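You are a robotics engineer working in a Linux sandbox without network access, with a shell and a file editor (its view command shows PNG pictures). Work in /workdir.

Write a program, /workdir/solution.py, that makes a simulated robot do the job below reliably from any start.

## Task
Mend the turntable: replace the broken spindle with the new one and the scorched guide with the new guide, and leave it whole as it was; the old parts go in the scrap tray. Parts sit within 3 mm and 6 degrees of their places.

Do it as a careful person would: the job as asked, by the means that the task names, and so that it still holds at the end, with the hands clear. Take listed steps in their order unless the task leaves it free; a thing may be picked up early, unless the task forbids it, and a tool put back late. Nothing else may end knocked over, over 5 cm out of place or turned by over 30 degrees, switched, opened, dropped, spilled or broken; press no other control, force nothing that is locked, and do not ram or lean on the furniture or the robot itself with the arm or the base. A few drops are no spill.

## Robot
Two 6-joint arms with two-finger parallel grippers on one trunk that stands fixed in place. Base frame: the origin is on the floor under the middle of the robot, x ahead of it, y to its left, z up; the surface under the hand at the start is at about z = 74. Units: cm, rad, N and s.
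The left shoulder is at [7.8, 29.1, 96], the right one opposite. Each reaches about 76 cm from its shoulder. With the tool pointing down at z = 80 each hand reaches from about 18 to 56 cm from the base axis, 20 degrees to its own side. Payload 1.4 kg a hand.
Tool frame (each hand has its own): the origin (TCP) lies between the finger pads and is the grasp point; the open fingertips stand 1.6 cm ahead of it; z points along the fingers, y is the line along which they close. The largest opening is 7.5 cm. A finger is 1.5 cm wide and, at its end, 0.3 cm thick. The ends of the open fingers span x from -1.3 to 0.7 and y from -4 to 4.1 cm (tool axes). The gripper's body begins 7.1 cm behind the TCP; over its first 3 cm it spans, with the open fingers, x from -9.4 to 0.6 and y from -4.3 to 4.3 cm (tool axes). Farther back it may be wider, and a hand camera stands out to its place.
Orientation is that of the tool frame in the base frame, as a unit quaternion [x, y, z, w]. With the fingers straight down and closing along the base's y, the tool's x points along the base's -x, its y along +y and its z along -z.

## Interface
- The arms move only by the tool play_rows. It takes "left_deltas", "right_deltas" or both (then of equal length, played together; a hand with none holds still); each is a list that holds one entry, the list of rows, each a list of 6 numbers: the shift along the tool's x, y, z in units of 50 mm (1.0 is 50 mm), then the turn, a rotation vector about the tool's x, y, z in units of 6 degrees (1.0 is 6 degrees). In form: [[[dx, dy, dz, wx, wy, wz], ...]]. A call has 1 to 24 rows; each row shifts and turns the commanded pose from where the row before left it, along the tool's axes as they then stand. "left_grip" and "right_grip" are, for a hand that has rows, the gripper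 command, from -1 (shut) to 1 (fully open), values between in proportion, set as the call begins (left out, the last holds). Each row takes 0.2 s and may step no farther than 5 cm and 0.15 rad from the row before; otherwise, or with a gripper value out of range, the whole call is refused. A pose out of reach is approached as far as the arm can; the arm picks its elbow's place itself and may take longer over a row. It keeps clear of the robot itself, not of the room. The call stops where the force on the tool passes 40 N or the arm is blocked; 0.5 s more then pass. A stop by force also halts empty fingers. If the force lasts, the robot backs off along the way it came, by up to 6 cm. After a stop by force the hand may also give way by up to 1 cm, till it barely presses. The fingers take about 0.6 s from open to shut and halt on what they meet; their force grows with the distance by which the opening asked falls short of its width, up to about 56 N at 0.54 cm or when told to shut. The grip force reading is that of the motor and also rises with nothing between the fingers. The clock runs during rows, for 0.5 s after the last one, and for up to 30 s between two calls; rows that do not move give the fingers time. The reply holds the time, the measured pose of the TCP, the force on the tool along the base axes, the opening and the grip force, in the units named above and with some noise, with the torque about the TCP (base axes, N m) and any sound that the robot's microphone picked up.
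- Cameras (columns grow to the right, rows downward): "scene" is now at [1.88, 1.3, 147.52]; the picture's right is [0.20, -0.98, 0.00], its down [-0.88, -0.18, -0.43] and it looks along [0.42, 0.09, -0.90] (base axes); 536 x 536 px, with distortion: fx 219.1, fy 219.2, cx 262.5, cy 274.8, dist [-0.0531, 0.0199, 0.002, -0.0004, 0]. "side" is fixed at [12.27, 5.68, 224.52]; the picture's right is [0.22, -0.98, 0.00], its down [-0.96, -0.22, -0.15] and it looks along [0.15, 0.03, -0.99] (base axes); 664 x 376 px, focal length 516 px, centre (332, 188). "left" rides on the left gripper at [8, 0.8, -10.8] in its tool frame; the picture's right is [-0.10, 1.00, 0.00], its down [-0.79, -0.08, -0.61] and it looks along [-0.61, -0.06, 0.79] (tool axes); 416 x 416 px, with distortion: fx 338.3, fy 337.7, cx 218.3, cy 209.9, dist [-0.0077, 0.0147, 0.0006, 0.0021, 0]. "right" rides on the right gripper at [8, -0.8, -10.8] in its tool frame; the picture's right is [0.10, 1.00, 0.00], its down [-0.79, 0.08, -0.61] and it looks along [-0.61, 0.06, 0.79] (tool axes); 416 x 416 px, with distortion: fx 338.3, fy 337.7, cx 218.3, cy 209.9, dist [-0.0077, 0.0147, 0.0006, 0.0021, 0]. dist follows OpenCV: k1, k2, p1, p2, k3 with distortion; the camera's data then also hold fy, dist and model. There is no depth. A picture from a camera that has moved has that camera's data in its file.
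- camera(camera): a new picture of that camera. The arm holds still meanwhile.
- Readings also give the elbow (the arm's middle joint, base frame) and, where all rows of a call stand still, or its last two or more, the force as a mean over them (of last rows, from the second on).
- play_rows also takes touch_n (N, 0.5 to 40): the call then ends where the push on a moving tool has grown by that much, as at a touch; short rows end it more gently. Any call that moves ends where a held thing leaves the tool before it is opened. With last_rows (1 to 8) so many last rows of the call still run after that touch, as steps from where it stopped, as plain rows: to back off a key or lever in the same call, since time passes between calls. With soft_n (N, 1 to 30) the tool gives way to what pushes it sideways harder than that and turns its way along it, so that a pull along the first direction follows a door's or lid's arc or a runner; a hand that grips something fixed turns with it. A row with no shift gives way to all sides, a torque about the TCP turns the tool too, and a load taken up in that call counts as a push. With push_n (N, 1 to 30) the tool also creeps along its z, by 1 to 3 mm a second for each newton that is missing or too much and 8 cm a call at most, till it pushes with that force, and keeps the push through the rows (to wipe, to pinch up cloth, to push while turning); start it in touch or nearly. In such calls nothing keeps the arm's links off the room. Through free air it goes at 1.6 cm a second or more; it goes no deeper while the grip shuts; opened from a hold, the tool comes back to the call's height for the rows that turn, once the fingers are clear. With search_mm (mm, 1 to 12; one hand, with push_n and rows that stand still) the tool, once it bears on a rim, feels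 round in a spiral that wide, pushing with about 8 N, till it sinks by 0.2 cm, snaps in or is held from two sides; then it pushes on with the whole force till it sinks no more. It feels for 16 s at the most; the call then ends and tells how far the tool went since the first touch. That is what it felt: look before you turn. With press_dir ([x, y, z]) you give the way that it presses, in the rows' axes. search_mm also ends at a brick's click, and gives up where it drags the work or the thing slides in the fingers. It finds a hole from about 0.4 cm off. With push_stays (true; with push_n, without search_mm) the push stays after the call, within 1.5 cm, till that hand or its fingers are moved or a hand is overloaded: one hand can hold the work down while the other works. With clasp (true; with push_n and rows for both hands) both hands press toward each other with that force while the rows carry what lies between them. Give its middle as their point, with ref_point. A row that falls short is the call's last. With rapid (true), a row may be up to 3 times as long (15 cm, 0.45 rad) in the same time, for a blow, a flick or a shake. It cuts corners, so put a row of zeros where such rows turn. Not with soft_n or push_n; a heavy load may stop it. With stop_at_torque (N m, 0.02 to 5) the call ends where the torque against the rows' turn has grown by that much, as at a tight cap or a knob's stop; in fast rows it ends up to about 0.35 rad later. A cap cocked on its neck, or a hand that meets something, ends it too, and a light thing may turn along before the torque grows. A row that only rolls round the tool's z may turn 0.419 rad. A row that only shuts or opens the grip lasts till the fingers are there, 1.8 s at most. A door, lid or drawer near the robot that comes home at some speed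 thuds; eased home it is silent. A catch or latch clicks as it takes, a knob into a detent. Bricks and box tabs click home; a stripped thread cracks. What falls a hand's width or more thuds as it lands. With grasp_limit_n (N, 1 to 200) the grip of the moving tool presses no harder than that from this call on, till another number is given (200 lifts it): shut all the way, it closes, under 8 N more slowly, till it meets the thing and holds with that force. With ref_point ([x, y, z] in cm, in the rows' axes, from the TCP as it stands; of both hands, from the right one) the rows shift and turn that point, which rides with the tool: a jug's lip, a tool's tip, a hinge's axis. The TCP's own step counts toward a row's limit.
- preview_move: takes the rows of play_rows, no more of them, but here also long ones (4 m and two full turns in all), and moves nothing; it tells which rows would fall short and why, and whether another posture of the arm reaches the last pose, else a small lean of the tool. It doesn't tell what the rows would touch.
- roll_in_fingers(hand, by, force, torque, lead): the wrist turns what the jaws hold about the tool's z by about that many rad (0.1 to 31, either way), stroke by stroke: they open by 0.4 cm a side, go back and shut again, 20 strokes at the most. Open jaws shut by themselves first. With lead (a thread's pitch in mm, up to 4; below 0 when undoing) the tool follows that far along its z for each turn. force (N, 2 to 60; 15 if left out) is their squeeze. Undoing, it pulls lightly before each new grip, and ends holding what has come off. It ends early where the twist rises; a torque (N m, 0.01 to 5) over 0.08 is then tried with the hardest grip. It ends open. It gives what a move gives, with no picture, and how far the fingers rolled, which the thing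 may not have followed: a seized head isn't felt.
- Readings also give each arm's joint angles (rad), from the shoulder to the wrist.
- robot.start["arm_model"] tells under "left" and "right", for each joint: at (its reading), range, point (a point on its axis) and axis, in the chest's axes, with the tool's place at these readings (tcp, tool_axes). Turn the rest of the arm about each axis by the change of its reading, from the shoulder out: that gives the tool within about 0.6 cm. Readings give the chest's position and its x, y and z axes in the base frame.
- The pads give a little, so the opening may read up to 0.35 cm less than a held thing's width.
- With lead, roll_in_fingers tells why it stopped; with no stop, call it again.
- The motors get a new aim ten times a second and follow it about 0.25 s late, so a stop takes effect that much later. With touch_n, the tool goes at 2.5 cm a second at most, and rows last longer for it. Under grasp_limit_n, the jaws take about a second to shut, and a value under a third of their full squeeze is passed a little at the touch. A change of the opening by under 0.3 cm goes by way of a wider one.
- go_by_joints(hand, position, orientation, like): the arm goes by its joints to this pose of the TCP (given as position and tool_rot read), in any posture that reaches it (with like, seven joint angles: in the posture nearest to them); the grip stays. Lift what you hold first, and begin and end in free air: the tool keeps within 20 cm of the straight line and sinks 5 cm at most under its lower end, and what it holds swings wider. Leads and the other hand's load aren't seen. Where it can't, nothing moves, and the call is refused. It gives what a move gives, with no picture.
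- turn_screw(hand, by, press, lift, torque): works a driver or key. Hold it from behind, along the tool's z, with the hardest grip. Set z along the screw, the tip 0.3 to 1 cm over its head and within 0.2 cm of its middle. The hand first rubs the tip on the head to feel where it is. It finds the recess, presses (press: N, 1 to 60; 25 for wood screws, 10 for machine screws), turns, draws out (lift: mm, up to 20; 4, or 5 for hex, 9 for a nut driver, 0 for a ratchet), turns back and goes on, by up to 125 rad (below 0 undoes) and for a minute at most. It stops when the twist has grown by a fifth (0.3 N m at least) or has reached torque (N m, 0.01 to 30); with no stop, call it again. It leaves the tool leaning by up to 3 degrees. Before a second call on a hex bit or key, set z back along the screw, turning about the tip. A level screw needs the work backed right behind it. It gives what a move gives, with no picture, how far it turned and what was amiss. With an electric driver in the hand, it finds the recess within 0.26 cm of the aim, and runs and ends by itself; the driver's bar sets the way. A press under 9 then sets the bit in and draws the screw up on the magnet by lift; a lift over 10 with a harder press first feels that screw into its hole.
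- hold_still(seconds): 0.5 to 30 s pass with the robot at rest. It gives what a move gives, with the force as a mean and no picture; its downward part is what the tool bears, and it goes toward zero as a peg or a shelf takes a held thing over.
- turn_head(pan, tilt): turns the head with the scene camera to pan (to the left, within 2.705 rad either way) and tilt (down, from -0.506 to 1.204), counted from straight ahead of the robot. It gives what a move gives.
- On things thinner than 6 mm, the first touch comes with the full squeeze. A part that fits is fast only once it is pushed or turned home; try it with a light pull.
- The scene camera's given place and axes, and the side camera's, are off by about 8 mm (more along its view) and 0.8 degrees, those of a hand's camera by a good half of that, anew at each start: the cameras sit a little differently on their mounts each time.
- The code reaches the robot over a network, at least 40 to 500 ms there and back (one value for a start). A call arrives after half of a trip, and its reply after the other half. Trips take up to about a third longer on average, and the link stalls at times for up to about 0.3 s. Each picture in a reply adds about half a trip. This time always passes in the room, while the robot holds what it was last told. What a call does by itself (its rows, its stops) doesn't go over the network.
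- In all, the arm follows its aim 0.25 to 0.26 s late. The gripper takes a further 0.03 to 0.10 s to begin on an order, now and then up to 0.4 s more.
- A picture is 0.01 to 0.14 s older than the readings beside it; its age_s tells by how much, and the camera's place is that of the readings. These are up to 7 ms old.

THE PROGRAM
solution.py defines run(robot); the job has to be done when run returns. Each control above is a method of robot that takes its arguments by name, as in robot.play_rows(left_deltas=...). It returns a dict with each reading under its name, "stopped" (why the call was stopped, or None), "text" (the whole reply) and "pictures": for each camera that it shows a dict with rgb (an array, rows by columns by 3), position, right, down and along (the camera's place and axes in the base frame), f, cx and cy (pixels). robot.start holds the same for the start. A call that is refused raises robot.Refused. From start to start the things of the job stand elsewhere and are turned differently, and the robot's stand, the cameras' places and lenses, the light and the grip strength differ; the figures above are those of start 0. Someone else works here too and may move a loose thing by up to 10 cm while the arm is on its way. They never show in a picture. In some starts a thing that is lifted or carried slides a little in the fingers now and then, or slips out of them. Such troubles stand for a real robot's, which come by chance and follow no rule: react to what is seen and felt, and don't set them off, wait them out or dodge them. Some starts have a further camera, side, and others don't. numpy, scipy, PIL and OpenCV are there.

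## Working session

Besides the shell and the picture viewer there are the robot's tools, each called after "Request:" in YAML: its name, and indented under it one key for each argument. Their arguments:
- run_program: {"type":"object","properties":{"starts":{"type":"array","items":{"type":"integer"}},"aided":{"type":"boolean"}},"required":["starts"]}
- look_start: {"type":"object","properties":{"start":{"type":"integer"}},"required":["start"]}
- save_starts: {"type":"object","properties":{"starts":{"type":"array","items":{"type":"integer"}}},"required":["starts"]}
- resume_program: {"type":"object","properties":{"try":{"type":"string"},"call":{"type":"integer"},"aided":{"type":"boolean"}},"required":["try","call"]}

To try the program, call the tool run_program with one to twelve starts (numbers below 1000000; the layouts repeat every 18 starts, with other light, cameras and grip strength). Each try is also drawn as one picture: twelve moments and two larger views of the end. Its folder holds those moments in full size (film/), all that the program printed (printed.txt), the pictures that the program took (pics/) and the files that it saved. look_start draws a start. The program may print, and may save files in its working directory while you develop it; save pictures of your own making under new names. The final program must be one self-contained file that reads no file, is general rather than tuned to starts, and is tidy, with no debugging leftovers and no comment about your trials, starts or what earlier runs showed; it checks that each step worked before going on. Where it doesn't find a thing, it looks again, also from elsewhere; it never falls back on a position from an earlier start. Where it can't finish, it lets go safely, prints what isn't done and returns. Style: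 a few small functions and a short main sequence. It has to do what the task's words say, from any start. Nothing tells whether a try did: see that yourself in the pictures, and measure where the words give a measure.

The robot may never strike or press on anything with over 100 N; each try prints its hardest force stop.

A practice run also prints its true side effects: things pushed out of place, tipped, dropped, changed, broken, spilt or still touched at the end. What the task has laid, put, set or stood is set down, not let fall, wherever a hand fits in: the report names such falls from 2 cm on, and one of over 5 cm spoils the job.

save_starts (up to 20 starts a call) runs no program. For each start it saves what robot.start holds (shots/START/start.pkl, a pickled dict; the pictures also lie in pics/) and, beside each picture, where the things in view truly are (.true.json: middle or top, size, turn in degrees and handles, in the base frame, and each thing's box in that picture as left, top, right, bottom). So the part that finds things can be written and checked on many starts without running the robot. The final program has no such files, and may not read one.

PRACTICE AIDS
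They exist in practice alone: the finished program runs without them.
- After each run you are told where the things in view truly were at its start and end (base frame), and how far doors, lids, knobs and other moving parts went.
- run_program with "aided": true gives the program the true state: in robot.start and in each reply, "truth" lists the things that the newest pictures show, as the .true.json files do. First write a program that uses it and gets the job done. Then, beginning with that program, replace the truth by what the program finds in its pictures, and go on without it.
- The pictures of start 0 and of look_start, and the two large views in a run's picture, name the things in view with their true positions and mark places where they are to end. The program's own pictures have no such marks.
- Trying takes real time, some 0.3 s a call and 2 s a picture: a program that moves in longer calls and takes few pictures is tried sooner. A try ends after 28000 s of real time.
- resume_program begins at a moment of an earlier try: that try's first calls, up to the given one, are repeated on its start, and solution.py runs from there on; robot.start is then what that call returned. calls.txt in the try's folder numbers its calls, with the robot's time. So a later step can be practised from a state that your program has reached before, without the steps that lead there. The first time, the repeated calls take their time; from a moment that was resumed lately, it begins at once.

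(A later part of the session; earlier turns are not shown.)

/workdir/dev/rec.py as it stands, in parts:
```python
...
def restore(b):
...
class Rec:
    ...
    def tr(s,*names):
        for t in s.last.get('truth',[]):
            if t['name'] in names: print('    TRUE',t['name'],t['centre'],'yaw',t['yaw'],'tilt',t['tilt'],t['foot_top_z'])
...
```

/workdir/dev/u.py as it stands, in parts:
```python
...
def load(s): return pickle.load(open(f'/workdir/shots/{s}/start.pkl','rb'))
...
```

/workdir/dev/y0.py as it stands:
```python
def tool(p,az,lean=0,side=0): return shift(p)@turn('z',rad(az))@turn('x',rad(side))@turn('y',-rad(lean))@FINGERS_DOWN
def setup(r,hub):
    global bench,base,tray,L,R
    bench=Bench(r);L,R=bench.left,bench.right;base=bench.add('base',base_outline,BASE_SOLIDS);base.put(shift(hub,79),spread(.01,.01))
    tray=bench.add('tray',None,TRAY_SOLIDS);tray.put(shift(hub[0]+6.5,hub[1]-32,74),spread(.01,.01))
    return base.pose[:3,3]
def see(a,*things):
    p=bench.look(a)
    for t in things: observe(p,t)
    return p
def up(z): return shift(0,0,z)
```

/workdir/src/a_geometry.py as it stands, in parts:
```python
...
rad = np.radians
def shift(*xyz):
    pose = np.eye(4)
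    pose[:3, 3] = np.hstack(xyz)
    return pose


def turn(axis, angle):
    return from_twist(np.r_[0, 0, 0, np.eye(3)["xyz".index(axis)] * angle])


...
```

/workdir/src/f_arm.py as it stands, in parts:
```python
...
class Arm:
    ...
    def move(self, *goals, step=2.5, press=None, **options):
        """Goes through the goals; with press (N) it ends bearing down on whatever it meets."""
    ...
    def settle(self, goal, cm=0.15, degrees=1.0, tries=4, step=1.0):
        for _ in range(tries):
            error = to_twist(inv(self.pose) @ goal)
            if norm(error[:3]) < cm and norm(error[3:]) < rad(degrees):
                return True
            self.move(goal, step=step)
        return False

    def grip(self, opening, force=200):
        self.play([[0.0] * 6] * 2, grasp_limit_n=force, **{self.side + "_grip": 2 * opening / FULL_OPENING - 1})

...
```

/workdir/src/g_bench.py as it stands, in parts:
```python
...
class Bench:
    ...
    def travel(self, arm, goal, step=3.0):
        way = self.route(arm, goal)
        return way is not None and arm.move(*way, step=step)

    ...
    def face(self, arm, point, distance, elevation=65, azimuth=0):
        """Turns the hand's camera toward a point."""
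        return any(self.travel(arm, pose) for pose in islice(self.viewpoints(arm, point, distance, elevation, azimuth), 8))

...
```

```bash
cd /workdir; cat mk.py dev/rec.py dev/y0.py dev/y3.py dev/sh.py dev/u.py
```

```text
import sys,glob,pickle,zlib,base64
script=sys.argv[1];out=''.join(open(f).read() for f in sorted(glob.glob('/workdir/src/*.py')))
if script!='final':
    if len(sys.argv)>2:
        out+='CALL0=%s\n'%sys.argv[3]
        f=glob.glob('/workdir/runs/%s*/snaps.pkl'%sys.argv[2])
        if f: out+='SNAP=%r\n'%base64.b64encode(zlib.compress(pickle.load(open(sorted(f)[0],'rb'))[int(sys.argv[3])]))
    out+=''.join(open('/workdir/dev/%s.py'%n).read() for n in ['rec']+script.split('+'))
open('/workdir/solution.py','w').write(out);compile(out,'solution.py','exec')

import pickle, time
np.set_printoptions(precision=2, suppress=True, linewidth=190)
SNAP=globals().get('SNAP')
BENCH=[]
def plain(v): return isinstance(v,(np.ndarray,float,int,bool,str,np.generic,type(None))) or type(v) in (tuple,list) and all(map(plain,v))
def objects(b):
    O={'bench':b,'belief':b.belief}
    for a in (b.left,b.right):
        O[a.side]=a
        for k,v in vars(a).items():
            if isinstance(v,Unknown): O[a.side+k]=v
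    for t in b.things: O[t.name]=t
    return O
def snapshot(b):
    return pickle.dumps({n:{k:(('arm',v.side) if isinstance(v,Arm) else v) for k,v in vars(o).items() if (plain(v) or isinstance(v,Arm)) and k not in ('balls','solids','rests')} for n,o in objects(b).items()})
def restore(b):
    if not SNAP: return False
    import base64,zlib
    D=pickle.loads(zlib.decompress(base64.b64decode(SNAP)))
    for n,o in objects(b).items():
        for k,v in D.get(n,{}).items():
            if n=='belief':
                cur=getattr(o,k);cur[tuple(slice(0,m) for m in v.shape)]=v
            else: setattr(o,k,getattr(b,v[1]) if type(v) is tuple and len(v)==2 and isinstance(v[0],str) and v[0]=='arm' else v)
    return True
_binit=Bench.__init__
def binit(self,r): _binit(self,r);BENCH.append(self)
Bench.__init__=binit
class Rec:
    def __init__(s,r):
        s._r=r;s.start=dict(r.start);s.log=[('start',{},s.start)];s.Refused=r.Refused;s.last=r.start;s.truth={};s.note(r.start);s.snaps={};s.n0=globals().get('CALL0',0)
        if s.start['t']>1:
            if not SNAP:
                for h in ('left','right'): s.start.update(r.go_by_joints(hand=h,position=s.start[h+'_position'],orientation=s.start[h+'_tool_rot']));s.n0+=1
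            s.start['pictures']={h:r.camera(camera=h)['pictures'][h] for h in ('left','right')};s.n0+=2
        s.log+=[('none',{},{})]*s.n0
    def note(s,o): s.truth.update({t['name']:t for t in o.get('truth',[])})
    def snap(s):
        if BENCH: s.snaps[len(s.log)-1]=snapshot(BENCH[0])
    def __getattr__(s,n):
        def f(**k):
            if n!='camera': s.snap()
            o=getattr(s._r,n)(**k);s.log.append((n,k,o));s.last=o;s.note(o);return o
        return f
    def save(s):
        s.snap();pickle.dump(s.log,open('log.pkl','wb'));pickle.dump(s.snaps,open('snaps.pkl','wb'))
    def tr(s,*names):
        for t in s.last.get('truth',[]):
            if t['name'] in names: print('    TRUE',t['name'],t['centre'],'yaw',t['yaw'],'tilt',t['tilt'],t['foot_top_z'])
def run(robot):
    r=Rec(robot)
    try: main(r)
    finally: r.save()
DBG={'n':0,'obs':[]}
def pstr(P): return '%s yaw %.1f tilt %.1f'%(P[:3,3],np.degrees(yaw(P)),np.degrees(tilt(P)))
_measure,_observe,_look,_move=measure,observe,Arm.look,Arm.move
def measure(picture,thing):
    out=_measure(picture,thing);DBG['m']=out;return out
def observe(picture,thing,*a,**k):
    ok=_observe(picture,thing,*a,**k);fit,(sl,prior,ch,post)=DBG['m']
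    DBG['obs'].append(dict(n=picture.n,name=thing.name,ok=ok,fit=fit.pose,share=fit.share,cam=picture.camera.pose,mount=picture.camera.local,pose=thing.pose,prior=prior,change=ch,held=thing.holder and thing.holder.side,opening=picture.camera.holder.opening))
    tr={t['name']:t for t in picture.truth}.get(thing.name)
    if thing.name!='fingers' or not ok: print('   pic',picture.n,picture.camera.holder.side[0],thing.name,'OK' if ok else 'NO','%.2f/%d chi %.0f'%(fit.share,fit.count,ch@inv(prior)@ch),pstr(thing.pose),'sd',np.sqrt(np.diag(post))[:3],'TRUE %s %s %s'%(tr['centre'],tr['yaw'],tr['tilt']) if tr else '')
    return ok
def look_(self):
    p=_look(self);p.n=len(self.robot.log)-1;p.truth=self.robot.last.get('truth',[]);self.robot.last['cam']=self.camera.pose;self.robot.last['mount']=self.camera.local;self.robot.last['opening']=self.opening;self.robot.log[0][2]['obs']=DBG['obs'];return p
def move_(self,*g,**k):
    ok=_move(self,*g,**k);e=to_twist(self.pose@inv(g[-1]));o=self.robot.last
    print('#%d t%.0f'%(len(self.robot.log)-1,o['t']),self.side[0],'to',g[-1][:3,3],'err',self.pose[:3,3]-g[-1][:3,3],np.degrees(e[3:]).round(1),'trim',(self.trim*1e3).round(0),'F',o[self.side+'_contact_force'],'w',self.opening,k.get('press',''),'' if ok else 'STOP %s'%o['stopped'],[(k,v) for k,v in o.items() if 'sound' in k or 'heard' in k or 'micro' in k] or '')
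    return ok
Arm.look,Arm.move=look_,move_
def tool(p,az,lean=0,side=0): return shift(p)@turn('z',rad(az))@turn('x',rad(side))@turn('y',-rad(lean))@FINGERS_DOWN
def setup(r,hub):
    global bench,base,tray,L,R
    bench=Bench(r);L,R=bench.left,bench.right;base=bench.add('base',base_outline,BASE_SOLIDS);base.put(shift(hub,79),spread(.01,.01))
    tray=bench.add('tray',None,TRAY_SOLIDS);tray.put(shift(hub[0]+6.5,hub[1]-32,74),spread(.01,.01))
    return base.pose[:3,3]
def see(a,*things):
    p=bench.look(a)
    for t in things: observe(p,t)
    return p
def up(z): return shift(0,0,z)
def main(r):
    hub=setup(r,(38,8))
    L.move(shift(-3,-3,12)@L.pose);R.move(shift(-3,-3,5)@R.pose);L.grip(7.5);R.grip(7.5)
    L.move(tool((30,42,97),20));R.move(tool((30,-30,97),0))
    for d,el,az in [(36,60,0),(28,55,-45)]: bench.face(L,hub,d,el,az);see(L,base)
    L.move(tool((30,42,97),20))
    for d,el,az in [(36,60,0),(24,65,45)]: bench.face(R,hub,d,el,az);see(R,base)
    G=tool((38,8,79.6),60,15)@shift(-.1,.7,-1.39)
    R.grip(5.4);bench.travel(R,up(3)@G)
    bench.face(L,hub,24,40,30);see(L,base)
    R.settle(up(1.5)@G);see(R,base);R.settle(G);see(R,base)
    R.grip(0,25);print(R.opening,r.last['right_gripper_force']);see(R,base);r.tr('broken spindle')
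    for z in (.7,1.5,3): R.move(up(z)@G,step=.4);see(R,base);r.tr('broken spindle')
    R.move(up(6)@G)
    p=np.array([38,8,85.])
    for az,lean,z in [(-40,40,86),(-70,40,86)]:
        L.move(shift(0,0,z-85)@tool(p,az,lean+15)@shift(-L.mount[:3,3]-SIGHT*22));see(L,base)
    for lean in (50,80):
        R.move(tool((38,8,90),60,lean));see(L,base);see(R);r.tr('broken spindle')
    R.move(tool((38,-14,88),30,15))
    for d,el,az in [(16,85,0),(16,65,0),(17,45,0),(16,65,-90)]: bench.face(L,hub,d,el,az);see(L,base)
    bench.travel(L,tool((30,42,97),20))
from u import *
import sys
L=runlog(sys.argv[1]);ids=[int(x) for x in sys.argv[2].split(',')];k=float(sys.argv[3]) if len(sys.argv)>3 else 1
ims=[]
for i in ids:
    im=bgr(list(L[i][2]['pictures'].values())[0]).copy();im=cv2.resize(im[:360],None,fx=k,fy=k,interpolation=cv2.INTER_CUBIC);cv2.putText(im,str(i),(5,im.shape[0]-8),0,.8,(0,255,0),2);ims.append(im)
sheet(ims,int(sys.argv[4]) if len(sys.argv)>4 else 4,'a')
import numpy as np, cv2, json, pickle, glob, os
from scipy.spatial.transform import Rotation as Rot
np.set_printoptions(precision=3,suppress=True,linewidth=170)
def load(s): return pickle.load(open(f'/workdir/shots/{s}/start.pkl','rb'))
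def truth(s):
    seen={}
    for f in glob.glob(f'/workdir/shots/{s}/pics/*.true.json'):
        for t in json.load(open(f))['things']: seen[t['name']]=t
    return seen
def T(R,p):
    M=np.eye(4);M[:3,:3]=R;M[:3,3]=p;return M
def toolT(d,h): return T(Rot.from_quat(d[h+'_tool_rot']).as_matrix(),d[h+'_position'])
def camT(p):
    R=np.array([p['right'],p['down'],p['along']]).T
    return T(Rot.from_matrix(R).as_matrix(),p['position'])
def proj(p,X,C=None):
    C=camT(p) if C is None else C
    Y=(np.atleast_2d(X)-C[:3,3])@C[:3,:3]
    x,y=Y[:,0]/Y[:,2],Y[:,1]/Y[:,2]
    k1,k2,p1,p2,k3=p.get('dist',[0]*5)
    r=x*x+y*y;g=1+k1*r+k2*r*r+k3*r**3
    return np.c_[p['f']*(x*g+2*p1*x*y+p2*(r+2*x*x))+p['cx'],p.get('fy',p['f'])*(y*g+p1*(r+2*y*y)+2*p2*x*y)+p['cy']]
inv=np.linalg.inv
def sheet(ims,n,name,scale=1):
    ims=[cv2.resize(i,None,fx=scale,fy=scale,interpolation=cv2.INTER_CUBIC if scale>1 else cv2.INTER_AREA) if scale!=1 else i for i in ims]
    h=max(i.shape[0] for i in ims);w=max(i.shape[1] for i in ims)
    rows=(len(ims)+n-1)//n
    o=np.zeros((rows*h,n*w,3),np.uint8)
    for k,i in enumerate(ims): o[k//n*h:k//n*h+i.shape[0],k%n*w:k%n*w+i.shape[1]]=i
    cv2.imwrite('/workdir/v/'+name+'.png',o)
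def bgr(p): return np.ascontiguousarray(p['rgb'][:,:,::-1])
def runlog(run):
    d=sorted(glob.glob(f'/workdir/runs/{run}*'))[-1]
    return pickle.load(open(d+'/log.pkl','rb'))
def pics(L): return [(c,p,o) for n,k,o in L if n=='camera' for c,p in o['pictures'].items()]
def ortho(p,c,z,half,res,C=None,img=None):
    n=int(2*half/res);g=(np.arange(n)-(n-1)/2)*res
    X=np.stack(np.broadcast_arrays(c[0]-g[:,None],c[1]-g[None,:],z),-1).reshape(-1,3)
    uv=proj(p,X,C).astype(np.float32).reshape(n,n,2)
    return cv2.remap(bgr(p) if img is None else img,uv[...,0],uv[...,1],cv2.INTER_CUBIC)
ALL=sorted(int(x) for x in os.listdir('/workdir/shots'))
def core(*names):
    import types,sys
    m=types.ModuleType('S');sys.modules['S']=m
    for f in sorted(glob.glob('/workdir/src/*.py')):
        if not names or os.path.basename(f)[0] in '0'+names[0]: exec(compile(open(f).read(),f,'exec'),m.__dict__)
    return m
def draw(pic,items,k=2,im=None):
    if im is None: im=cv2.resize(pic.rgb[...,::-1].clip(0,255).astype(np.uint8),None,fx=k,fy=k,interpolation=cv2.INTER_CUBIC)
    for pose,pts,col in items:
        for u,v in pic.pixels(pts@pose[:3,:3].T+pose[:3,3]):
            if abs(u)<2000 and abs(v)<2000: cv2.circle(im,(int(round(((u+.5)*k-.5)*8)),int(round(((v+.5)*k-.5)*8))),8,col,-1,cv2.LINE_AA,3)
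    return im
```

```bash
cd /workdir/dev; python sh.py 019,137,146,148,150,153,157,159,161 2>/dev/null; python sh.py 019 137,146,148,150,153,157,159,161 1 4; python - <<'E'
import json
d=json.load(open('/workdir/shots/18/pics/000_scene.true.json'))
for t in d['things']: print(t)
print({k:v for k,v in d.items() if k!='things'})
E
```

```text
{'name': 'new guide', 'centre': [32.1, 41.1, 74.7], 'size': [15.2, 15.0, 0.8], 'yaw': -68.0, 'tilt': 0, 'foot_top_z': [74.3, 75.1], 'box': [112, 257, 175, 285]}
{'name': 'glass platter', 'centre': [38.0, 8.0, 81.1], 'size': [24.7, 24.3, 2.4], 'yaw': -90.0, 'tilt': 0, 'foot_top_z': [79.9, 82.2], 'box': [224, 258, 299, 313]}
{'name': 'new spindle', 'centre': [25.0, -9.6, 75.4], 'size': [4.6, 5.4, 2.9], 'yaw': 23.0, 'tilt': 0, 'foot_top_z': [74.0, 76.9], 'box': [231, 351, 247, 366]}
{'name': 'scrap', 'top': [44.5, -24.0, 74.4], 'size': [24.4, 22.4], 'yaw': -90.0}
{'name': 'drilled block', 'centre': [26.5, -17.0, 74.8], 'size': [5.6, 5.6, 1.6], 'yaw': -90.0, 'tilt': 0, 'foot_top_z': [74.0, 75.6], 'box': [254, 371, 283, 393]}
{'name': 'first new guide wheel', 'centre': [35.2, 33.7, 74.7], 'moves': 'turns', 'axis': [0.38, -0.92, 0.0], 'pivot': [35.2, 33.7, 74.7], 'now': 0.0, 'shut_open': [0.0, 360.0]}
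{'name': 'scrap tray', 'centre': [44.5, -24.0, 75.5], 'size': [25.0, 23.0, 3.0], 'yaw': -90.0, 'tilt': 0, 'foot_top_z': [74.0, 77.0], 'box': [280, 315, 468, 426]}
{'time_s': 0.0}
```

View /workdir/start0/pics/000_scene.png

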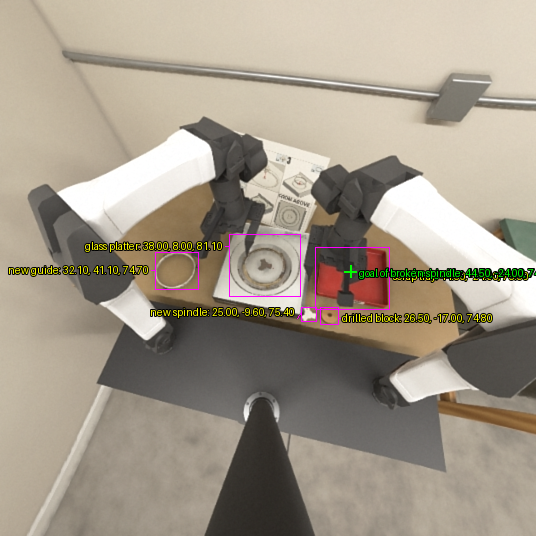

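View /workdir/v/a.png

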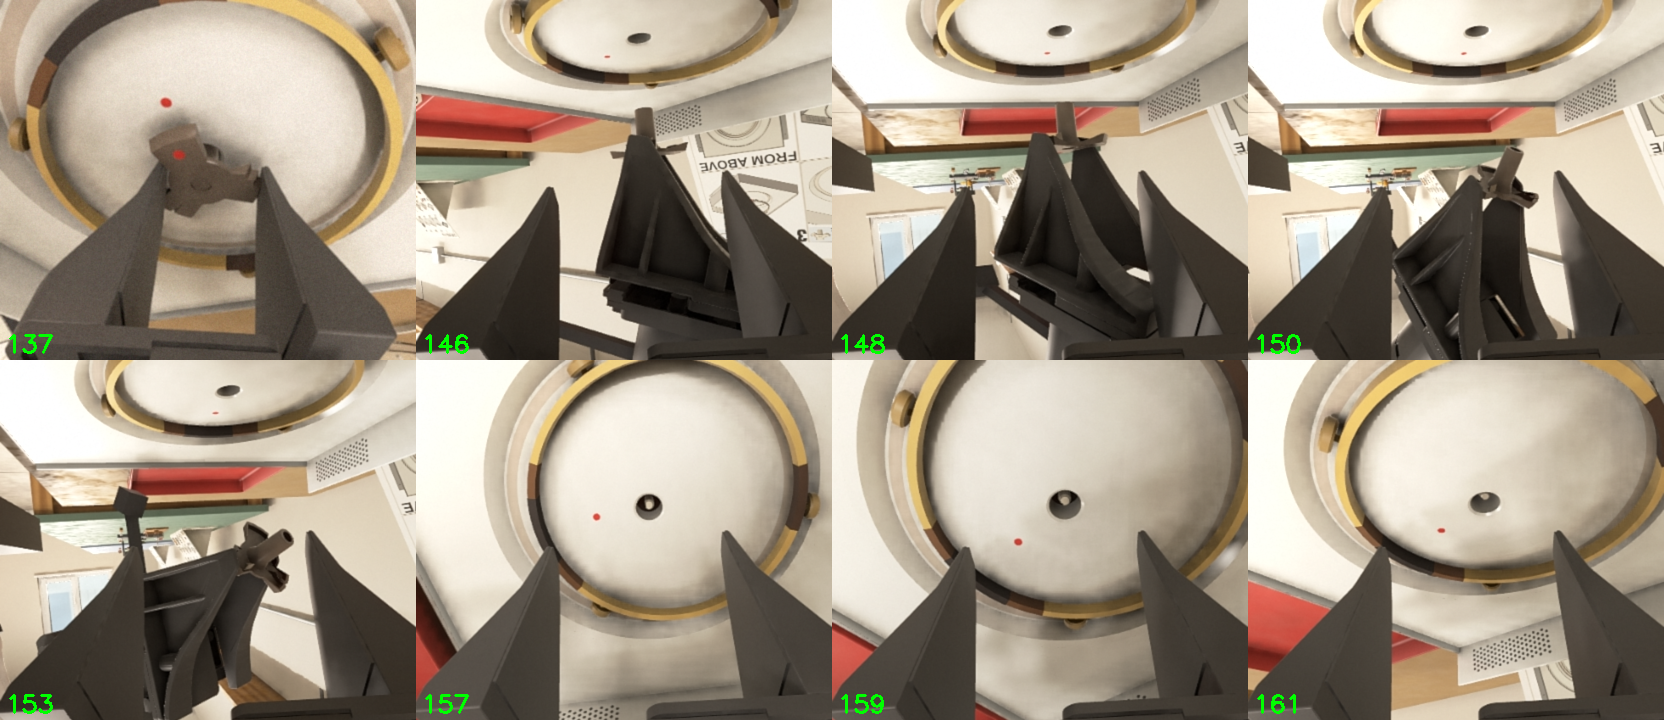

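```bash
cd /workdir; cat > dev/y4.py <<'E'
def main(r):
    hub=setup(r,(38,8));print(restore(bench))
    G=tool((38,8,79.6),60,15)@shift(-.1,.7,-1.39)
    R.move(up(5)@G);see(R,base);r.tr('broken spindle')
    for dx,dyaw in [(0,0),(0,20)]:
        H=shift(38+dx,8,0)@turn('z',rad(dyaw))@shift(-38,-8,0)@G
        R.settle(up(2.1)@H,.1);see(R,base);r.tr('broken spindle')
        R.move(up(1.0)@H,step=.3);see(R,base);r.tr('broken spindle')
        R.move(H,step=.3);see(R,base);r.tr('broken spindle')
        for f in (3,8,15):
            R.move(H,press=f);see(R,base);r.tr('broken spindle')
        for z in (.7,1.5,3): R.move(up(z)@H,step=.4);see(R);r.tr('broken spindle')
        R.trim*=0
E
python mk.py y0+y4 019 165; grep -n "broken\|pop" runs/019*/printed.txt | head -20
```

```text
27:    TRUE broken spindle [38.3, 7.8, 79.0] yaw -90.0 tilt 0 [77.6, 80.5]
30:    TRUE broken spindle [38.3, 7.8, 79.1] yaw -90.0 tilt 0 [77.6, 80.5]
31:#140 t164 r to [37.26  8.12 82.47] err [ 0.    0.07 -0.01] [-0.2 -0.1 -0. ] trim [-1.  4. -7. 15. -6. -2.] F [2.3, 2.4, -0.6] w 3.86   [('heard', 'pop')]
33:    TRUE broken spindle [38.2, 7.9, 80.3] yaw -90.0 tilt 0 [78.8, 81.7]
36:    TRUE broken spindle [37.8, 7.7, 81.4] yaw -90.0 tilt 2 [79.8, 82.9]
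44:    TRUE broken spindle [39.2, 8.8, 88.1] yaw -84.0 tilt 34 [85.1, 91.1]
47:    TRUE broken spindle [39.6, 9.4, 89.3] yaw -66.0 tilt 65 [85.8, 92.8]
```

Request:
resume_program:
  try: "019_start18"
  call: 165
  aided: true

```text
start 18: the program ran to its end; ended at 264 s after 42 calls; force stops 0; side effects: tt spindle old is still touched; picture: runs/020_start18/film.png
truly, at the start (base frame, cm): new guide middle [32.1, 41.1, 74.7], turned -68.0 degrees; glass platter middle [38.0, 8.0, 81.1], turned -90.0 degrees; new spindle middle [25.0, -9.6, 75.4], turned 23.0 degrees; scrap top [44.5, -24.0, 74.4], turned -90.0 degrees; drilled block middle [26.5, -17.0, 74.8], turned -90.0 degrees; first new guide wheel middle [35.2, 33.7, 74.7], turned to 0.0 degrees (shut 0.0, open 360.0); scrap tray middle [44.5, -24.0, 75.5], turned -90.0 degrees
truly, at the end (base frame, cm): new guide middle [32.1, 41.1, 74.7], turned -68.0 degrees; glass platter middle [37.5, 62.6, 75.2], turned -4.0 degrees; new spindle middle [25.0, -9.6, 75.4], turned 23.0 degrees; broken spindle middle [37.7, 7.3, 80.8], turned -70.0 degrees; scorched guide middle [37.9, 8.8, 79.4], turned -39.0 degrees; scrap top [44.5, -24.0, 74.4], turned -90.0 degrees; third scorched guide wheel middle [30.5, 5.9, 79.2], turned to 37.9 degrees (shut 0.0, open 360.0); first scorched guide wheel middle [44.2, 3.8, 79.2], turned to -51.1 degrees (shut 0.0, open 360.0); second scorched guide wheel middle [39.2, 16.7, 79.7], turned to -5.8 degrees (shut 0.0, open 360.0); third new guide wheel middle [24.2, 42.1, 74.7], turned to -0.0 degrees (shut 0.0, open 360.0); second new guide wheel middle [37.0, 47.4, 74.7], turned to -0.0 degrees (shut 0.0, open 360.0); first new guide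 wheel middle [35.2, 33.7, 74.7], turned to 0.0 degrees (shut 0.0, open 360.0); drilled block middle [26.5, -17.0, 74.8], turned -90.0 degrees; scrap tray middle [44.5, -24.0, 75.5], turned -90.0 degrees; leaflet middle [70.8, 14.5, 87.3], turned -103.0 degrees
truly, parts that move: first new guide wheel turns from 0 (shut) to 360 (open) degrees: 0 at the start, 0 to 0 on the way, 0 at the end; third scorched guide wheel turns from 0 (shut) to 360 (open) degrees: 37.9 at the start, 37.9 to 37.9 on the way, 37.9 at the end; first scorched guide wheel turns from 0 (shut) to 360 (open) degrees: -51.1 at the start, -51.1 to -51.1 on the way, -51.1 at the end; second scorched guide wheel turns from 0 (shut) to 360 (open) degrees: -5.8 at the start, -5.8 to -5.8 on the way, -5.8 at the end; third new guide wheel turns from 0 (shut) to 360 (open) degrees: -0 at the start, -0 to -0 on the way, -0 at the end; second new guide wheel turns from 0 (shut) to 360 (open) degrees: -0 at the start, -0 to -0 on the way, -0 at the end
-0.3  0.2 -0.2] trim [-0.  1. -2. -0. -1. -1.] F [-1.7, -1.9, -1.3] w 3.82   
#190 t243 r to [37.26  7.86 83.07] err [ 0.02 -0.02  0.04] [-0.  -0.2  0.2] trim [-0.  1. -3.  1. -1.  0.] F [-3.0, -3.2, -0.4] w 3.82   
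   pic 191 r base OK 0.88/66 chi 1 [38.  8. 79.] yaw -0.0 tilt 0.0 sd [0.02 0.04 0.03] 
    TRUE broken spindle [38.1, 7.9, 80.9] yaw -69.0 tilt 0 [79.4, 82.3]
#192 t245 r to [37.26  7.86 81.97] err [0.12 0.21 0.68] [ 0.3 -0.5  0.2] trim [-1.  3.  3. -3. -2. -0.] F [1.1, 0.5, 2.1] w 3.82   
   pic 193 r base OK 0.90/65 chi 0 [38.  8. 79.] yaw -0.0 tilt 0.0 sd [0.02 0.03 0.02] 
    TRUE broken spindle [38.3, 8.2, 80.4] yaw -70.0 tilt 0 [79.0, 81.9]
#194 t248 r to [37.26  7.86 80.97] err [0.17 0.3  1.59] [ 0.4 -0.6  0.1] trim [ -1.  10.  26. -29.  -3.  -1.] F [-1.8, -1.1, 5.7] w 3.82   
   pic 195 r base OK 0.92/67 chi 3 [38.  8. 79.] yaw -0.0 tilt 0.0 sd [0.02 0.03 0.02] 
    TRUE broken spindle [38.3, 8.2, 80.4] yaw -70.0 tilt 1 [78.9, 81.9]
#196 t250 r to [37.26  7.86 80.97] err [0.17 0.25 1.47] [ 1.1 -1.1  0.1] trim [ -1.  10.  26. -29.  -3.  -1.] F [1.4, 0.8, 16.8] w 3.82 3  
   pic 197 r base OK 0.85/61 chi 19 [38.  8. 79.] yaw -0.0 tilt 0.0 sd [0.02 0.03 0.03] 
    TRUE broken spindle [38.4, 8.3, 80.4] yaw -70.0 tilt 1 [78.9, 81.9]
#198 t253 r to [37.26  7.86 80.97] err [0.23 0.35 1.5 ] [ 1.3 -1.2  0.1] trim [ -1.  10.  26. -29.  -3.  -1.] F [-0.9, -2.0, 21.5] w 3.82 8  
   pic 199 r base OK 0.86/62 chi 16 [38.  8. 79.] yaw -0.0 tilt 0.0 sd [0.02 0.03 0.03] 
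    TRUE broken spindle [38.5, 8.3, 80.4] yaw -70.0 tilt 2 [78.9, 82.0]
#200 t258 r to [37.26  7.86 80.97] err [0.26 0.42 1.46] [ 1.5 -1.2  0.1] trim [ -1.  10.  26. -29.  -3.  -1.] F [-3.5, -2.2, 25.2] w 3.82 15  
   pic 201 r base NO 0.33/23 chi 8 [38.  8. 79.] yaw -0.0 tilt 0.0 sd [0.03 0.03 0.03] 
    TRUE broken spindle [38.5, 8.4, 80.4] yaw -70.0 tilt 1 [78.9, 81.9]
#202 t260 r to [37.26  7.86 81.67] err [0.37 0.55 1.13] [ 1.5 -1.2  0.1] trim [ -2.  19.  28. -27.  -3.  -1.] F [-0.4, -0.6, 5.4] w 3.82   
    TRUE broken spindle [38.6, 8.5, 80.4] yaw -70.0 tilt 1 [79.0, 81.9]
#204 t261 r to [37.26  7.86 82.47] err [0.37 0.55 0.35] [ 1.5 -1.2  0.1] trim [-2. 22. 26. -7. -2. -2.] F [2.4, 3.7, 5.2] w 3.82   
    TRUE broken spindle [38.6, 8.5, 80.4] yaw -70.0 tilt 1 [79.0, 81.9]
#206 t264 r to [37.26  7.86 83.97] err [-0.41 -0.45 -0.79] [-1.   0.7  0. ] trim [-2. 22. 11. -5. -3. -2.] F [-1.6, -1.6, 1.1] w 3.82   
    TRUE broken spindle [37.7, 7.3, 80.8] yaw -70.0 tilt 3 [79.2, 82.4]
```

```bash
cd /workdir; head -34 runs/020*/printed.txt | cut -c1-150; cd dev; python sh.py 020 171,173,175,177,179,181,191,193 1 4
```

```text
True
#168 t214 r to [37.26  8.12 85.97] err [ 0.32 -0.19  0.17] [ 0.3  0.1 -0. ] trim [-2.  1. -0. -0. -3. -2.] F [3.5, 3.9, 0.4] w 3.86   
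   pic 169 r base OK 0.94/102 chi 2 [38.  8. 79.] yaw -0.0 tilt 0.0 sd [0.02 0.03 0.02] 
    TRUE broken spindle [38.3, 7.8, 83.9] yaw -89.0 tilt 1 [82.4, 85.4]
#170 t216 r to [37.26  8.12 83.07] err [ 0.11 -0.06  0.03] [0.2 0.  0.3] trim [-1.  2. -1.  1. -2. -1.] F [0.6, -0.4, 0.6] w 3.82   
#171 t218 r to [37.26  8.12 83.07] err [ 0.08 -0.05  0.04] [ 0.2  0.1 -0.2] trim [-0.  2. -1.  1. -1. -1.] F [0.0, 0.0, -0.3] w 3.82   
   pic 172 r base OK 0.93/75 chi 2 [38.  8. 79.] yaw -0.0 tilt 0.0 sd [0.03 0.03 0.02] 
    TRUE broken spindle [38.2, 7.8, 80.9] yaw -90.0 tilt 1 [79.4, 82.4]
#173 t220 r to [37.26  8.12 81.97] err [ 0.06 -0.08  0.1 ] [ 0.1  0.1 -0.1] trim [ 1.  3. -2.  1. -0. -1.] F [-1.6, -1.3, -0.1] w 3.82   
   pic 174 r base OK 0.86/62 chi 1 [38.  8. 79.] yaw -0.0 tilt 0.0 sd [0.03 0.03 0.02] 
    TRUE broken spindle [38.2, 7.7, 79.9] yaw -90.0 tilt 1 [78.4, 81.4]
#175 t222 r to [37.26  8.12 80.97] err [ 0.16 -0.05  0.29] [-0.  -0.4 -0.2] trim [ 1.  4. -1.  0. -2. -2.] F [0.3, 0.0, 1.1] w 3.82   [('heard', 'snap
   pic 176 r base OK 0.87/58 chi 2 [38.  8. 79.] yaw -0.0 tilt 0.0 sd [0.03 0.03 0.02] 
    TRUE broken spindle [38.3, 7.8, 79.0] yaw -90.0 tilt 0 [77.6, 80.5]
#177 t224 r to [37.26  8.12 80.97] err [ 0.11 -0.05  0.21] [-0.  -0.2 -0.1] trim [ 1.  4. -1.  0. -2. -2.] F [3.3, 2.9, 6.9] w 3.82 3  
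   pic 178 r base OK 0.65/43 chi 3 [38.  8. 79.] yaw -0.0 tilt 0.0 sd [0.03 0.03 0.03] 
    TRUE broken spindle [38.3, 7.8, 79.1] yaw -90.0 tilt 0 [77.6, 80.5]
#179 t227 r to [37.26  8.12 80.97] err [ 0.11 -0.08  0.11] [-0.1 -0.2 -0.1] trim [ 1.  4. -1.  0. -2. -2.] F [1.3, 0.2, 12.1] w 3.82 8  
   pic 180 r base NO 0.58/38 chi 6 [38.  8. 79.] yaw -0.0 tilt 0.0 sd [0.03 0.03 0.03] 
    TRUE broken spindle [38.3, 7.8, 79.1] yaw -90.0 tilt 0 [77.6, 80.5]
#181 t232 r to [37.26  8.12 80.97] err [ 0.06 -0.13  0.03] [-0.1 -0.2 -0.1] trim [ 1.  4. -1.  0. -2. -2.] F [2.2, 1.1, 19.7] w 3.82 15  
   pic 182 r base NO 0.05/3 chi 0 [38.  8. 79.] yaw -0.0 tilt 0.0 sd [0.04 0.04 0.04] 
    TRUE broken spindle [38.3, 7.8, 79.0] yaw -90.0 tilt 0 [77.6, 80.5]
#183 t234 r to [37.26  8.12 81.67] err [0.17 0.05 0.35] [-0.2 -0.1 -0. ] trim [  1.   3.  13. -11.  -3.  -2.] F [2.3, 3.7, 0.2] w 3.82   [('heard', 'p
    TRUE broken spindle [38.3, 7.8, 79.7] yaw -90.0 tilt 0 [78.3, 81.2]
#185 t236 r to [37.26  8.12 82.47] err [ 0.09 -0.09 -0.56] [-0.4 -0.1 -0. ] trim [ 2.  0. 12. -9. -4. -2.] F [0.2, -0.7, -0.7] w 3.82   
    TRUE broken spindle [38.2, 7.8, 79.7] yaw -90.0 tilt 0 [78.2, 81.1]
#187 t238 r to [37.26  8.12 83.97] err [-0.04 -0.16 -0.28] [-0.5  0.2 -0. ] trim [ 2. -1. 12. -9. -5. -2.] F [1.8, 2.1, -1.2] w 3.82   
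    TRUE broken spindle [38.1, 7.6, 81.4] yaw -90.0 tilt 1 [79.9, 82.9]
#189 t241 r to [37.26  7.86 83.07] err [-0.15 -0.16 -0.09] [-0.3  0.2 -0.2] trim [-0.  1. -2. -0. -1. -1.] F [-1.7, -1.9, -1.3] w 3.82   
#190 t243 r to [37.26  7.86 83.07] err [ 0.02 -0.02  0.04] [-0.  -0.2  0.2] trim [-0.  1. -3.  1. -1.  0.] F [-3.0, -3.2, -0.4] w 3.82   
   pic 191 r base OK 0.88/66 chi 1 [38.  8. 79.] yaw -0.0 tilt 0.0 sd [0.02 0.04 0.03] 
    TRUE broken spindle [38.1, 7.9, 80.9] yaw -69.0 tilt 0 [79.4, 82.3]
#192 t245 r to [37.26  7.86 81.97] err [0.12 0.21 0.68] [ 0.3 -0.5  0.2] trim [-1.  3.  3. -3. -2. -0.] F [1.1, 0.5, 2.1] w 3.82   Traceback (most recent call last):
  File "/workdir/dev/sh.py", line 6, in <module>
    im=bgr(list(L[i][2]['pictures'].values())[0]).copy();im=cv2.resize(im[:360],None,fx=k,fy=k,interpolation=cv2.INTER_CUBIC);cv2.putText(im,str(i),(5,im.shape[0]-8),0,.8,(0,255,0),2);ims.append(im)
           ~~~~~~~~~~~~~~~~~~~~~~~~~~~~~~~~~~^^^
IndexError: list index out of range
```

```bash
cd /workdir; grep heard runs/020*/printed.txt | sed 's/.*heard//'; cd dev; python sh.py 020 169,172,174,176,182,191,193,201 1 4
```

```text
', 'snap')]
', 'pop')]
```

View /workdir/v/a.png

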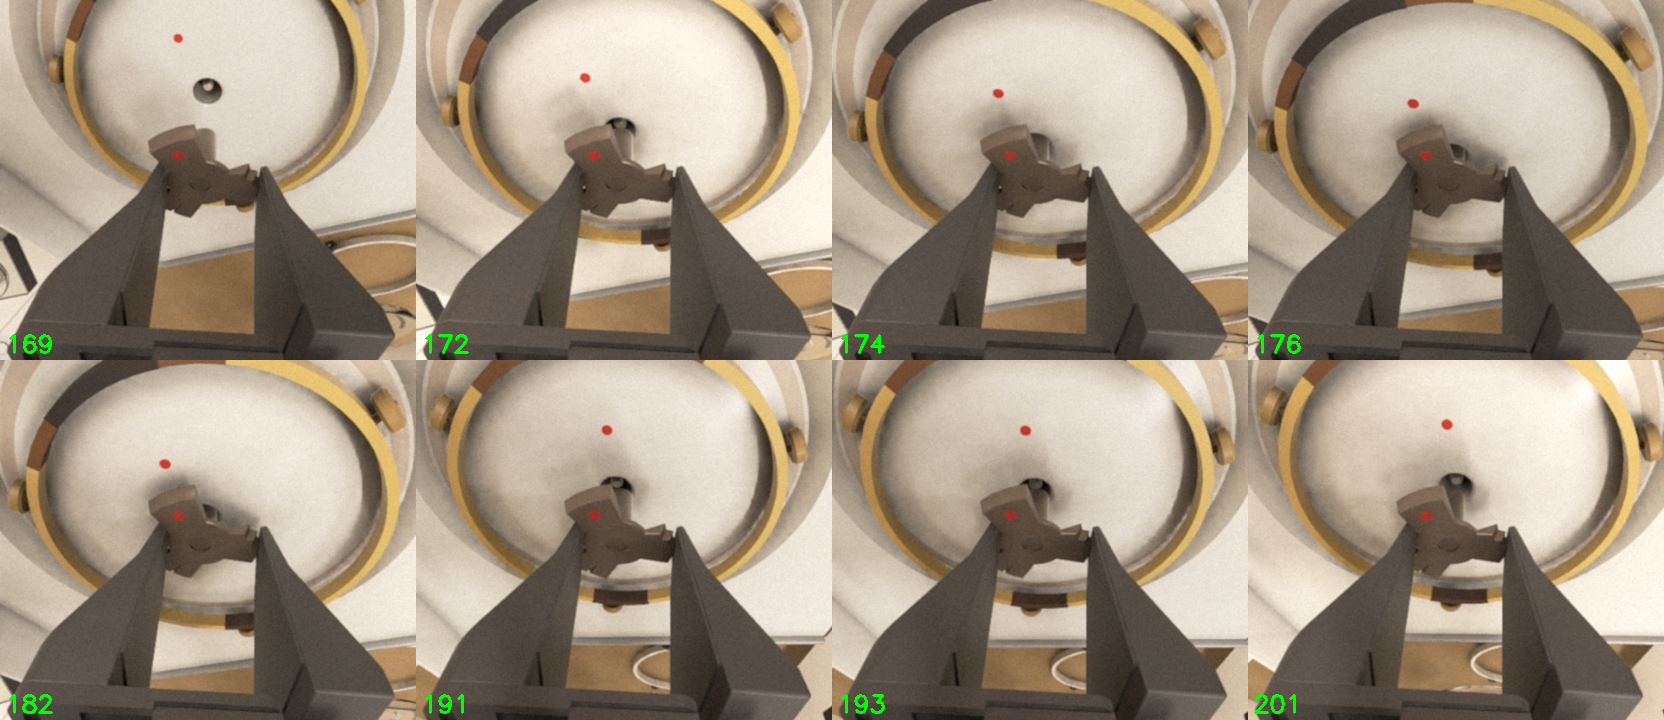

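```bash
cd /workdir; cat > dev/y4.py <<'E'
def main(r):
    hub=setup(r,(38,8));print(restore(bench))
    G=tool((38,8,79.6),60,15)@shift(-.1,.7,-1.39)
    for dx,dyaw in [(0,8),(0,-15),(0,25)]:
        H=shift(38+dx,8,0)@turn('z',rad(dyaw))@shift(-38,-8,0)@G
        R.settle(up(2.1)@H,.1);see(R,base);R.settle(up(1.75)@H,.1);see(R);r.tr('broken spindle');t=R.trim.copy()
        R.move(H,step=.3,press=2);see(R);r.tr('broken spindle')
        R.move(H,press=6);see(R);r.tr('broken spindle')
        R.move(G,step=.3,press=2);see(R);r.tr('broken spindle')
        R.move(up(3)@G,step=.3);see(R);r.tr('broken spindle');R.trim=t
    D=tool((44,-20,76.5),30,15)@shift(-.1,.7,-1.39)
    bench.travel(R,up(3)@D);R.move(D,step=.5);R.grip(6);see(R);r.tr('broken spindle');R.move(up(8)@D);see(R);r.tr('broken spindle')
    for d,el,az in [(24,75,0),(20,65,45),(20,50,0),(20,85,70)]: bench.face(R,hub,d,el,az);see(R,base)
    c=np.array([38,8.8,79.25])
    G=tool(c+[0,-7.25,0],0,12)@shift(-.1,0,-1.39)
    R.grip(2.0);bench.travel(R,up(3)@G);R.settle(up(1)@G);see(R,base);R.settle(G);see(R,base);R.grip(0,30);print(R.opening);see(R);r.tr('scorched guide')
    for z in (1,3,6): R.move(up(z)@G,step=.5);see(R,base);r.tr('scorched guide')
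    bench.face(L,hub+[0,0,6],26,35,0);see(L,base)
E
python mk.py y0+y4 020 169
```

```text
(no output)
```

Request:
resume_program:
  try: "020_start18"
  call: 169
  aided: true

```text
start 18: the program ran to its end; ended at 349 s after 90 calls; force stops 0; side effects: tt guide old is still touched; picture: runs/021_start18/film.png
truly, at the start (base frame, cm): new guide middle [32.1, 41.1, 74.7], turned -68.0 degrees; glass platter middle [38.0, 8.0, 81.1], turned -90.0 degrees; new spindle middle [25.0, -9.6, 75.4], turned 23.0 degrees; scrap top [44.5, -24.0, 74.4], turned -90.0 degrees; drilled block middle [26.5, -17.0, 74.8], turned -90.0 degrees; first new guide wheel middle [35.2, 33.7, 74.7], turned to 0.0 degrees (shut 0.0, open 360.0); scrap tray middle [44.5, -24.0, 75.5], turned -90.0 degrees
truly, at the end (base frame, cm): new guide middle [32.1, 41.1, 74.7], turned -68.0 degrees; glass platter middle [37.5, 62.6, 75.2], turned -4.0 degrees; new spindle middle [25.0, -9.6, 75.4], turned 23.0 degrees; broken spindle middle [38.2, 7.7, 79.0], turned -113.0 degrees; scorched guide middle [38.0, 8.7, 85.1], turned -40.0 degrees; scrap top [44.5, -24.0, 74.4], turned -90.0 degrees; first scorched guide wheel middle [44.2, 3.5, 85.1], turned to -46.9 degrees (shut 0.0, open 360.0); third scorched guide wheel middle [30.5, 6.0, 85.0], turned to 37.7 degrees (shut 0.0, open 360.0); second scorched guide wheel middle [39.4, 16.6, 85.1], turned to -5.0 degrees (shut 0.0, open 360.0); drilled block middle [26.5, -17.0, 74.8], turned -90.0 degrees; scrap tray middle [44.5, -24.0, 75.5], turned -90.0 degrees; leaflet middle [70.8, 14.5, 87.3], turned -103.0 degrees
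truly, parts that move: first new guide wheel turns from 0 (shut) to 360 (open) degrees: 0 at the start, 0 to 0 on the way, 0 at the end; first scorched guide wheel turns from 0 (shut) to 360 (open) degrees: -51.1 at the start, -51.1 to -46.9 on the way, -46.9 at the end; second new guide wheel turns from 0 (shut) to 360 (open) degrees: -0 at the start, -0 to -0 on the way, -0 at the end; third scorched guide wheel turns from 0 (shut) to 360 (open) degrees: 37.9 at the start, 37.7 to 37.9 on the way, 37.7 at the end; second scorched guide wheel turns from 0 (shut) to 360 (open) degrees: -5.8 at the start, -5.8 to -5 on the way, -5 at the end; third new guide wheel turns from 0 (shut) to 360 (open) degrees: -0 at the start, -0 to -0 on the way, -0 at the end
tilt 0.0 sd [0.02 0.02 0.02] 
   pic 239 r base OK 0.96/111 chi 0 [38.  8. 79.] yaw -0.0 tilt 0.0 sd [0.01 0.02 0.02] 
#241 t327 r to [37.81  1.55 83.63] err [-0.23  0.11 -0.35] [-0.3  0.4  0.2] trim [ -1.  -0. -12.  12.   1.  -5.] F [-2.7, -1.9, -0.7] w 2.03   
#242 t328 r to [37.81  1.55 81.63] err [-0.13  0.11 -0.14] [-0.1  0.3  0.1] trim [ -1.  -2. -10.  11.   1.  -5.] F [0.2, 0.8, -0.2] w 2.03   
#243 t330 r to [37.81  1.55 81.63] err [-0.12  0.05 -0.36] [-0.   0.2  0. ] trim [ -2.  -3. -12.  13.   2.  -6.] F [-0.9, 0.0, -1.0] w 2.03   
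#244 t331 r to [37.81  1.55 81.63] err [-0.15 -0.03 -0.04] [-0.1  0.3 -0. ] trim [ -2.  -3. -12.  12.   2.  -6.] F [1.9, 2.1, -0.1] w 2.03   
#245 t333 r to [37.81  1.55 81.63] err [-0.09 -0.01 -0.04] [-0.1  0.2 -0. ] trim [ -3.  -4. -12.  12.   2.  -6.] F [0.3, 1.6, -0.6] w 2.03   
   pic 246 r base NO 0.53/39 chi 5 [38.  8. 79.] yaw -0.0 tilt 0.0 sd [0.05 0.02 0.05] 
#247 t334 r to [37.81  1.55 80.63] err [0.09 0.02 0.27] [ 0.3 -0.  -0.1] trim [ -2.  -2. -11.  11.   3.  -7.] F [1.2, 2.0, -0.1] w 2.03   
#248 t336 r to [37.81  1.55 80.63] err [ 0.03 -0.07 -0.  ] [ 0.1 -0.1 -0.2] trim [ -1.  -2. -13.  12.   3.  -7.] F [-0.3, 1.1, -0.3] w 2.03   
   pic 249 r base NO 0.57/39 chi 2 [38.  8. 79.] yaw -0.0 tilt 0.0 sd [0.05 0.02 0.05] 
0.27
    TRUE scorched guide [38.1, 8.8, 79.4] yaw -40.0 tilt 3 [78.5, 80.3]
#252 t340 r to [37.81  1.55 81.63] err [ 0.02 -0.11 -0.12] [-0.1  0.2 -0.2] trim [ -1.  -2. -13.  12.   3.  -7.] F [0.5, 1.3, -0.3] w 0.27   
   pic 253 r base NO 0.46/36 chi 5 [38.  8. 79.] yaw -0.0 tilt 0.0 sd [0.05 0.02 0.07] 
    TRUE scorched guide [38.1, 8.8, 80.1] yaw -40.0 tilt 1 [79.5, 80.7]
#254 t342 r to [37.81  1.55 83.63] err [ 0.04 -0.07 -0.07] [-0.2  0.3 -0.2] trim [ -1.  -4. -11.  10.   4.  -8.] F [-1.6, -1.3, -1.3] w 0.27   
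   pic 255 r base NO 0.54/46 chi 8 [38.  8. 79.] yaw -0.0 tilt 0.0 sd [0.08 0.04 0.05] 
    TRUE scorched guide [38.1, 8.8, 82.1] yaw -40.0 tilt 1 [81.6, 82.6]
#256 t345 r to [37.81  1.55 86.63] err [-0.06 -0.16 -0.01] [-0.1  0.  -0.2] trim [ -1.  -3. -13.  10.   3.  -8.] F [1.4, 1.5, -1.1] w 0.27   
   pic 257 r base NO 0.40/37 chi 8 [38.  8. 79.] yaw -0.0 tilt 0.0 sd [0.07 0.03 0.07] 
    TRUE scorched guide [38.0, 8.7, 85.1] yaw -40.0 tilt 1 [84.6, 85.6]
#258 t349 l to [30.23 12.35 94.56] err [-0.26 -0.34 -0.09] [-0.2  0.7  0.2] trim [ 8. -3. -1. -1.  4. 10.] F [0.3, -0.6, 0.8] w 7.49   
   pic 259 l base OK 0.84/129 chi 1 [38.  8. 79.] yaw -0.0 tilt 0.0 sd [0.03 0.03 0.04]
```

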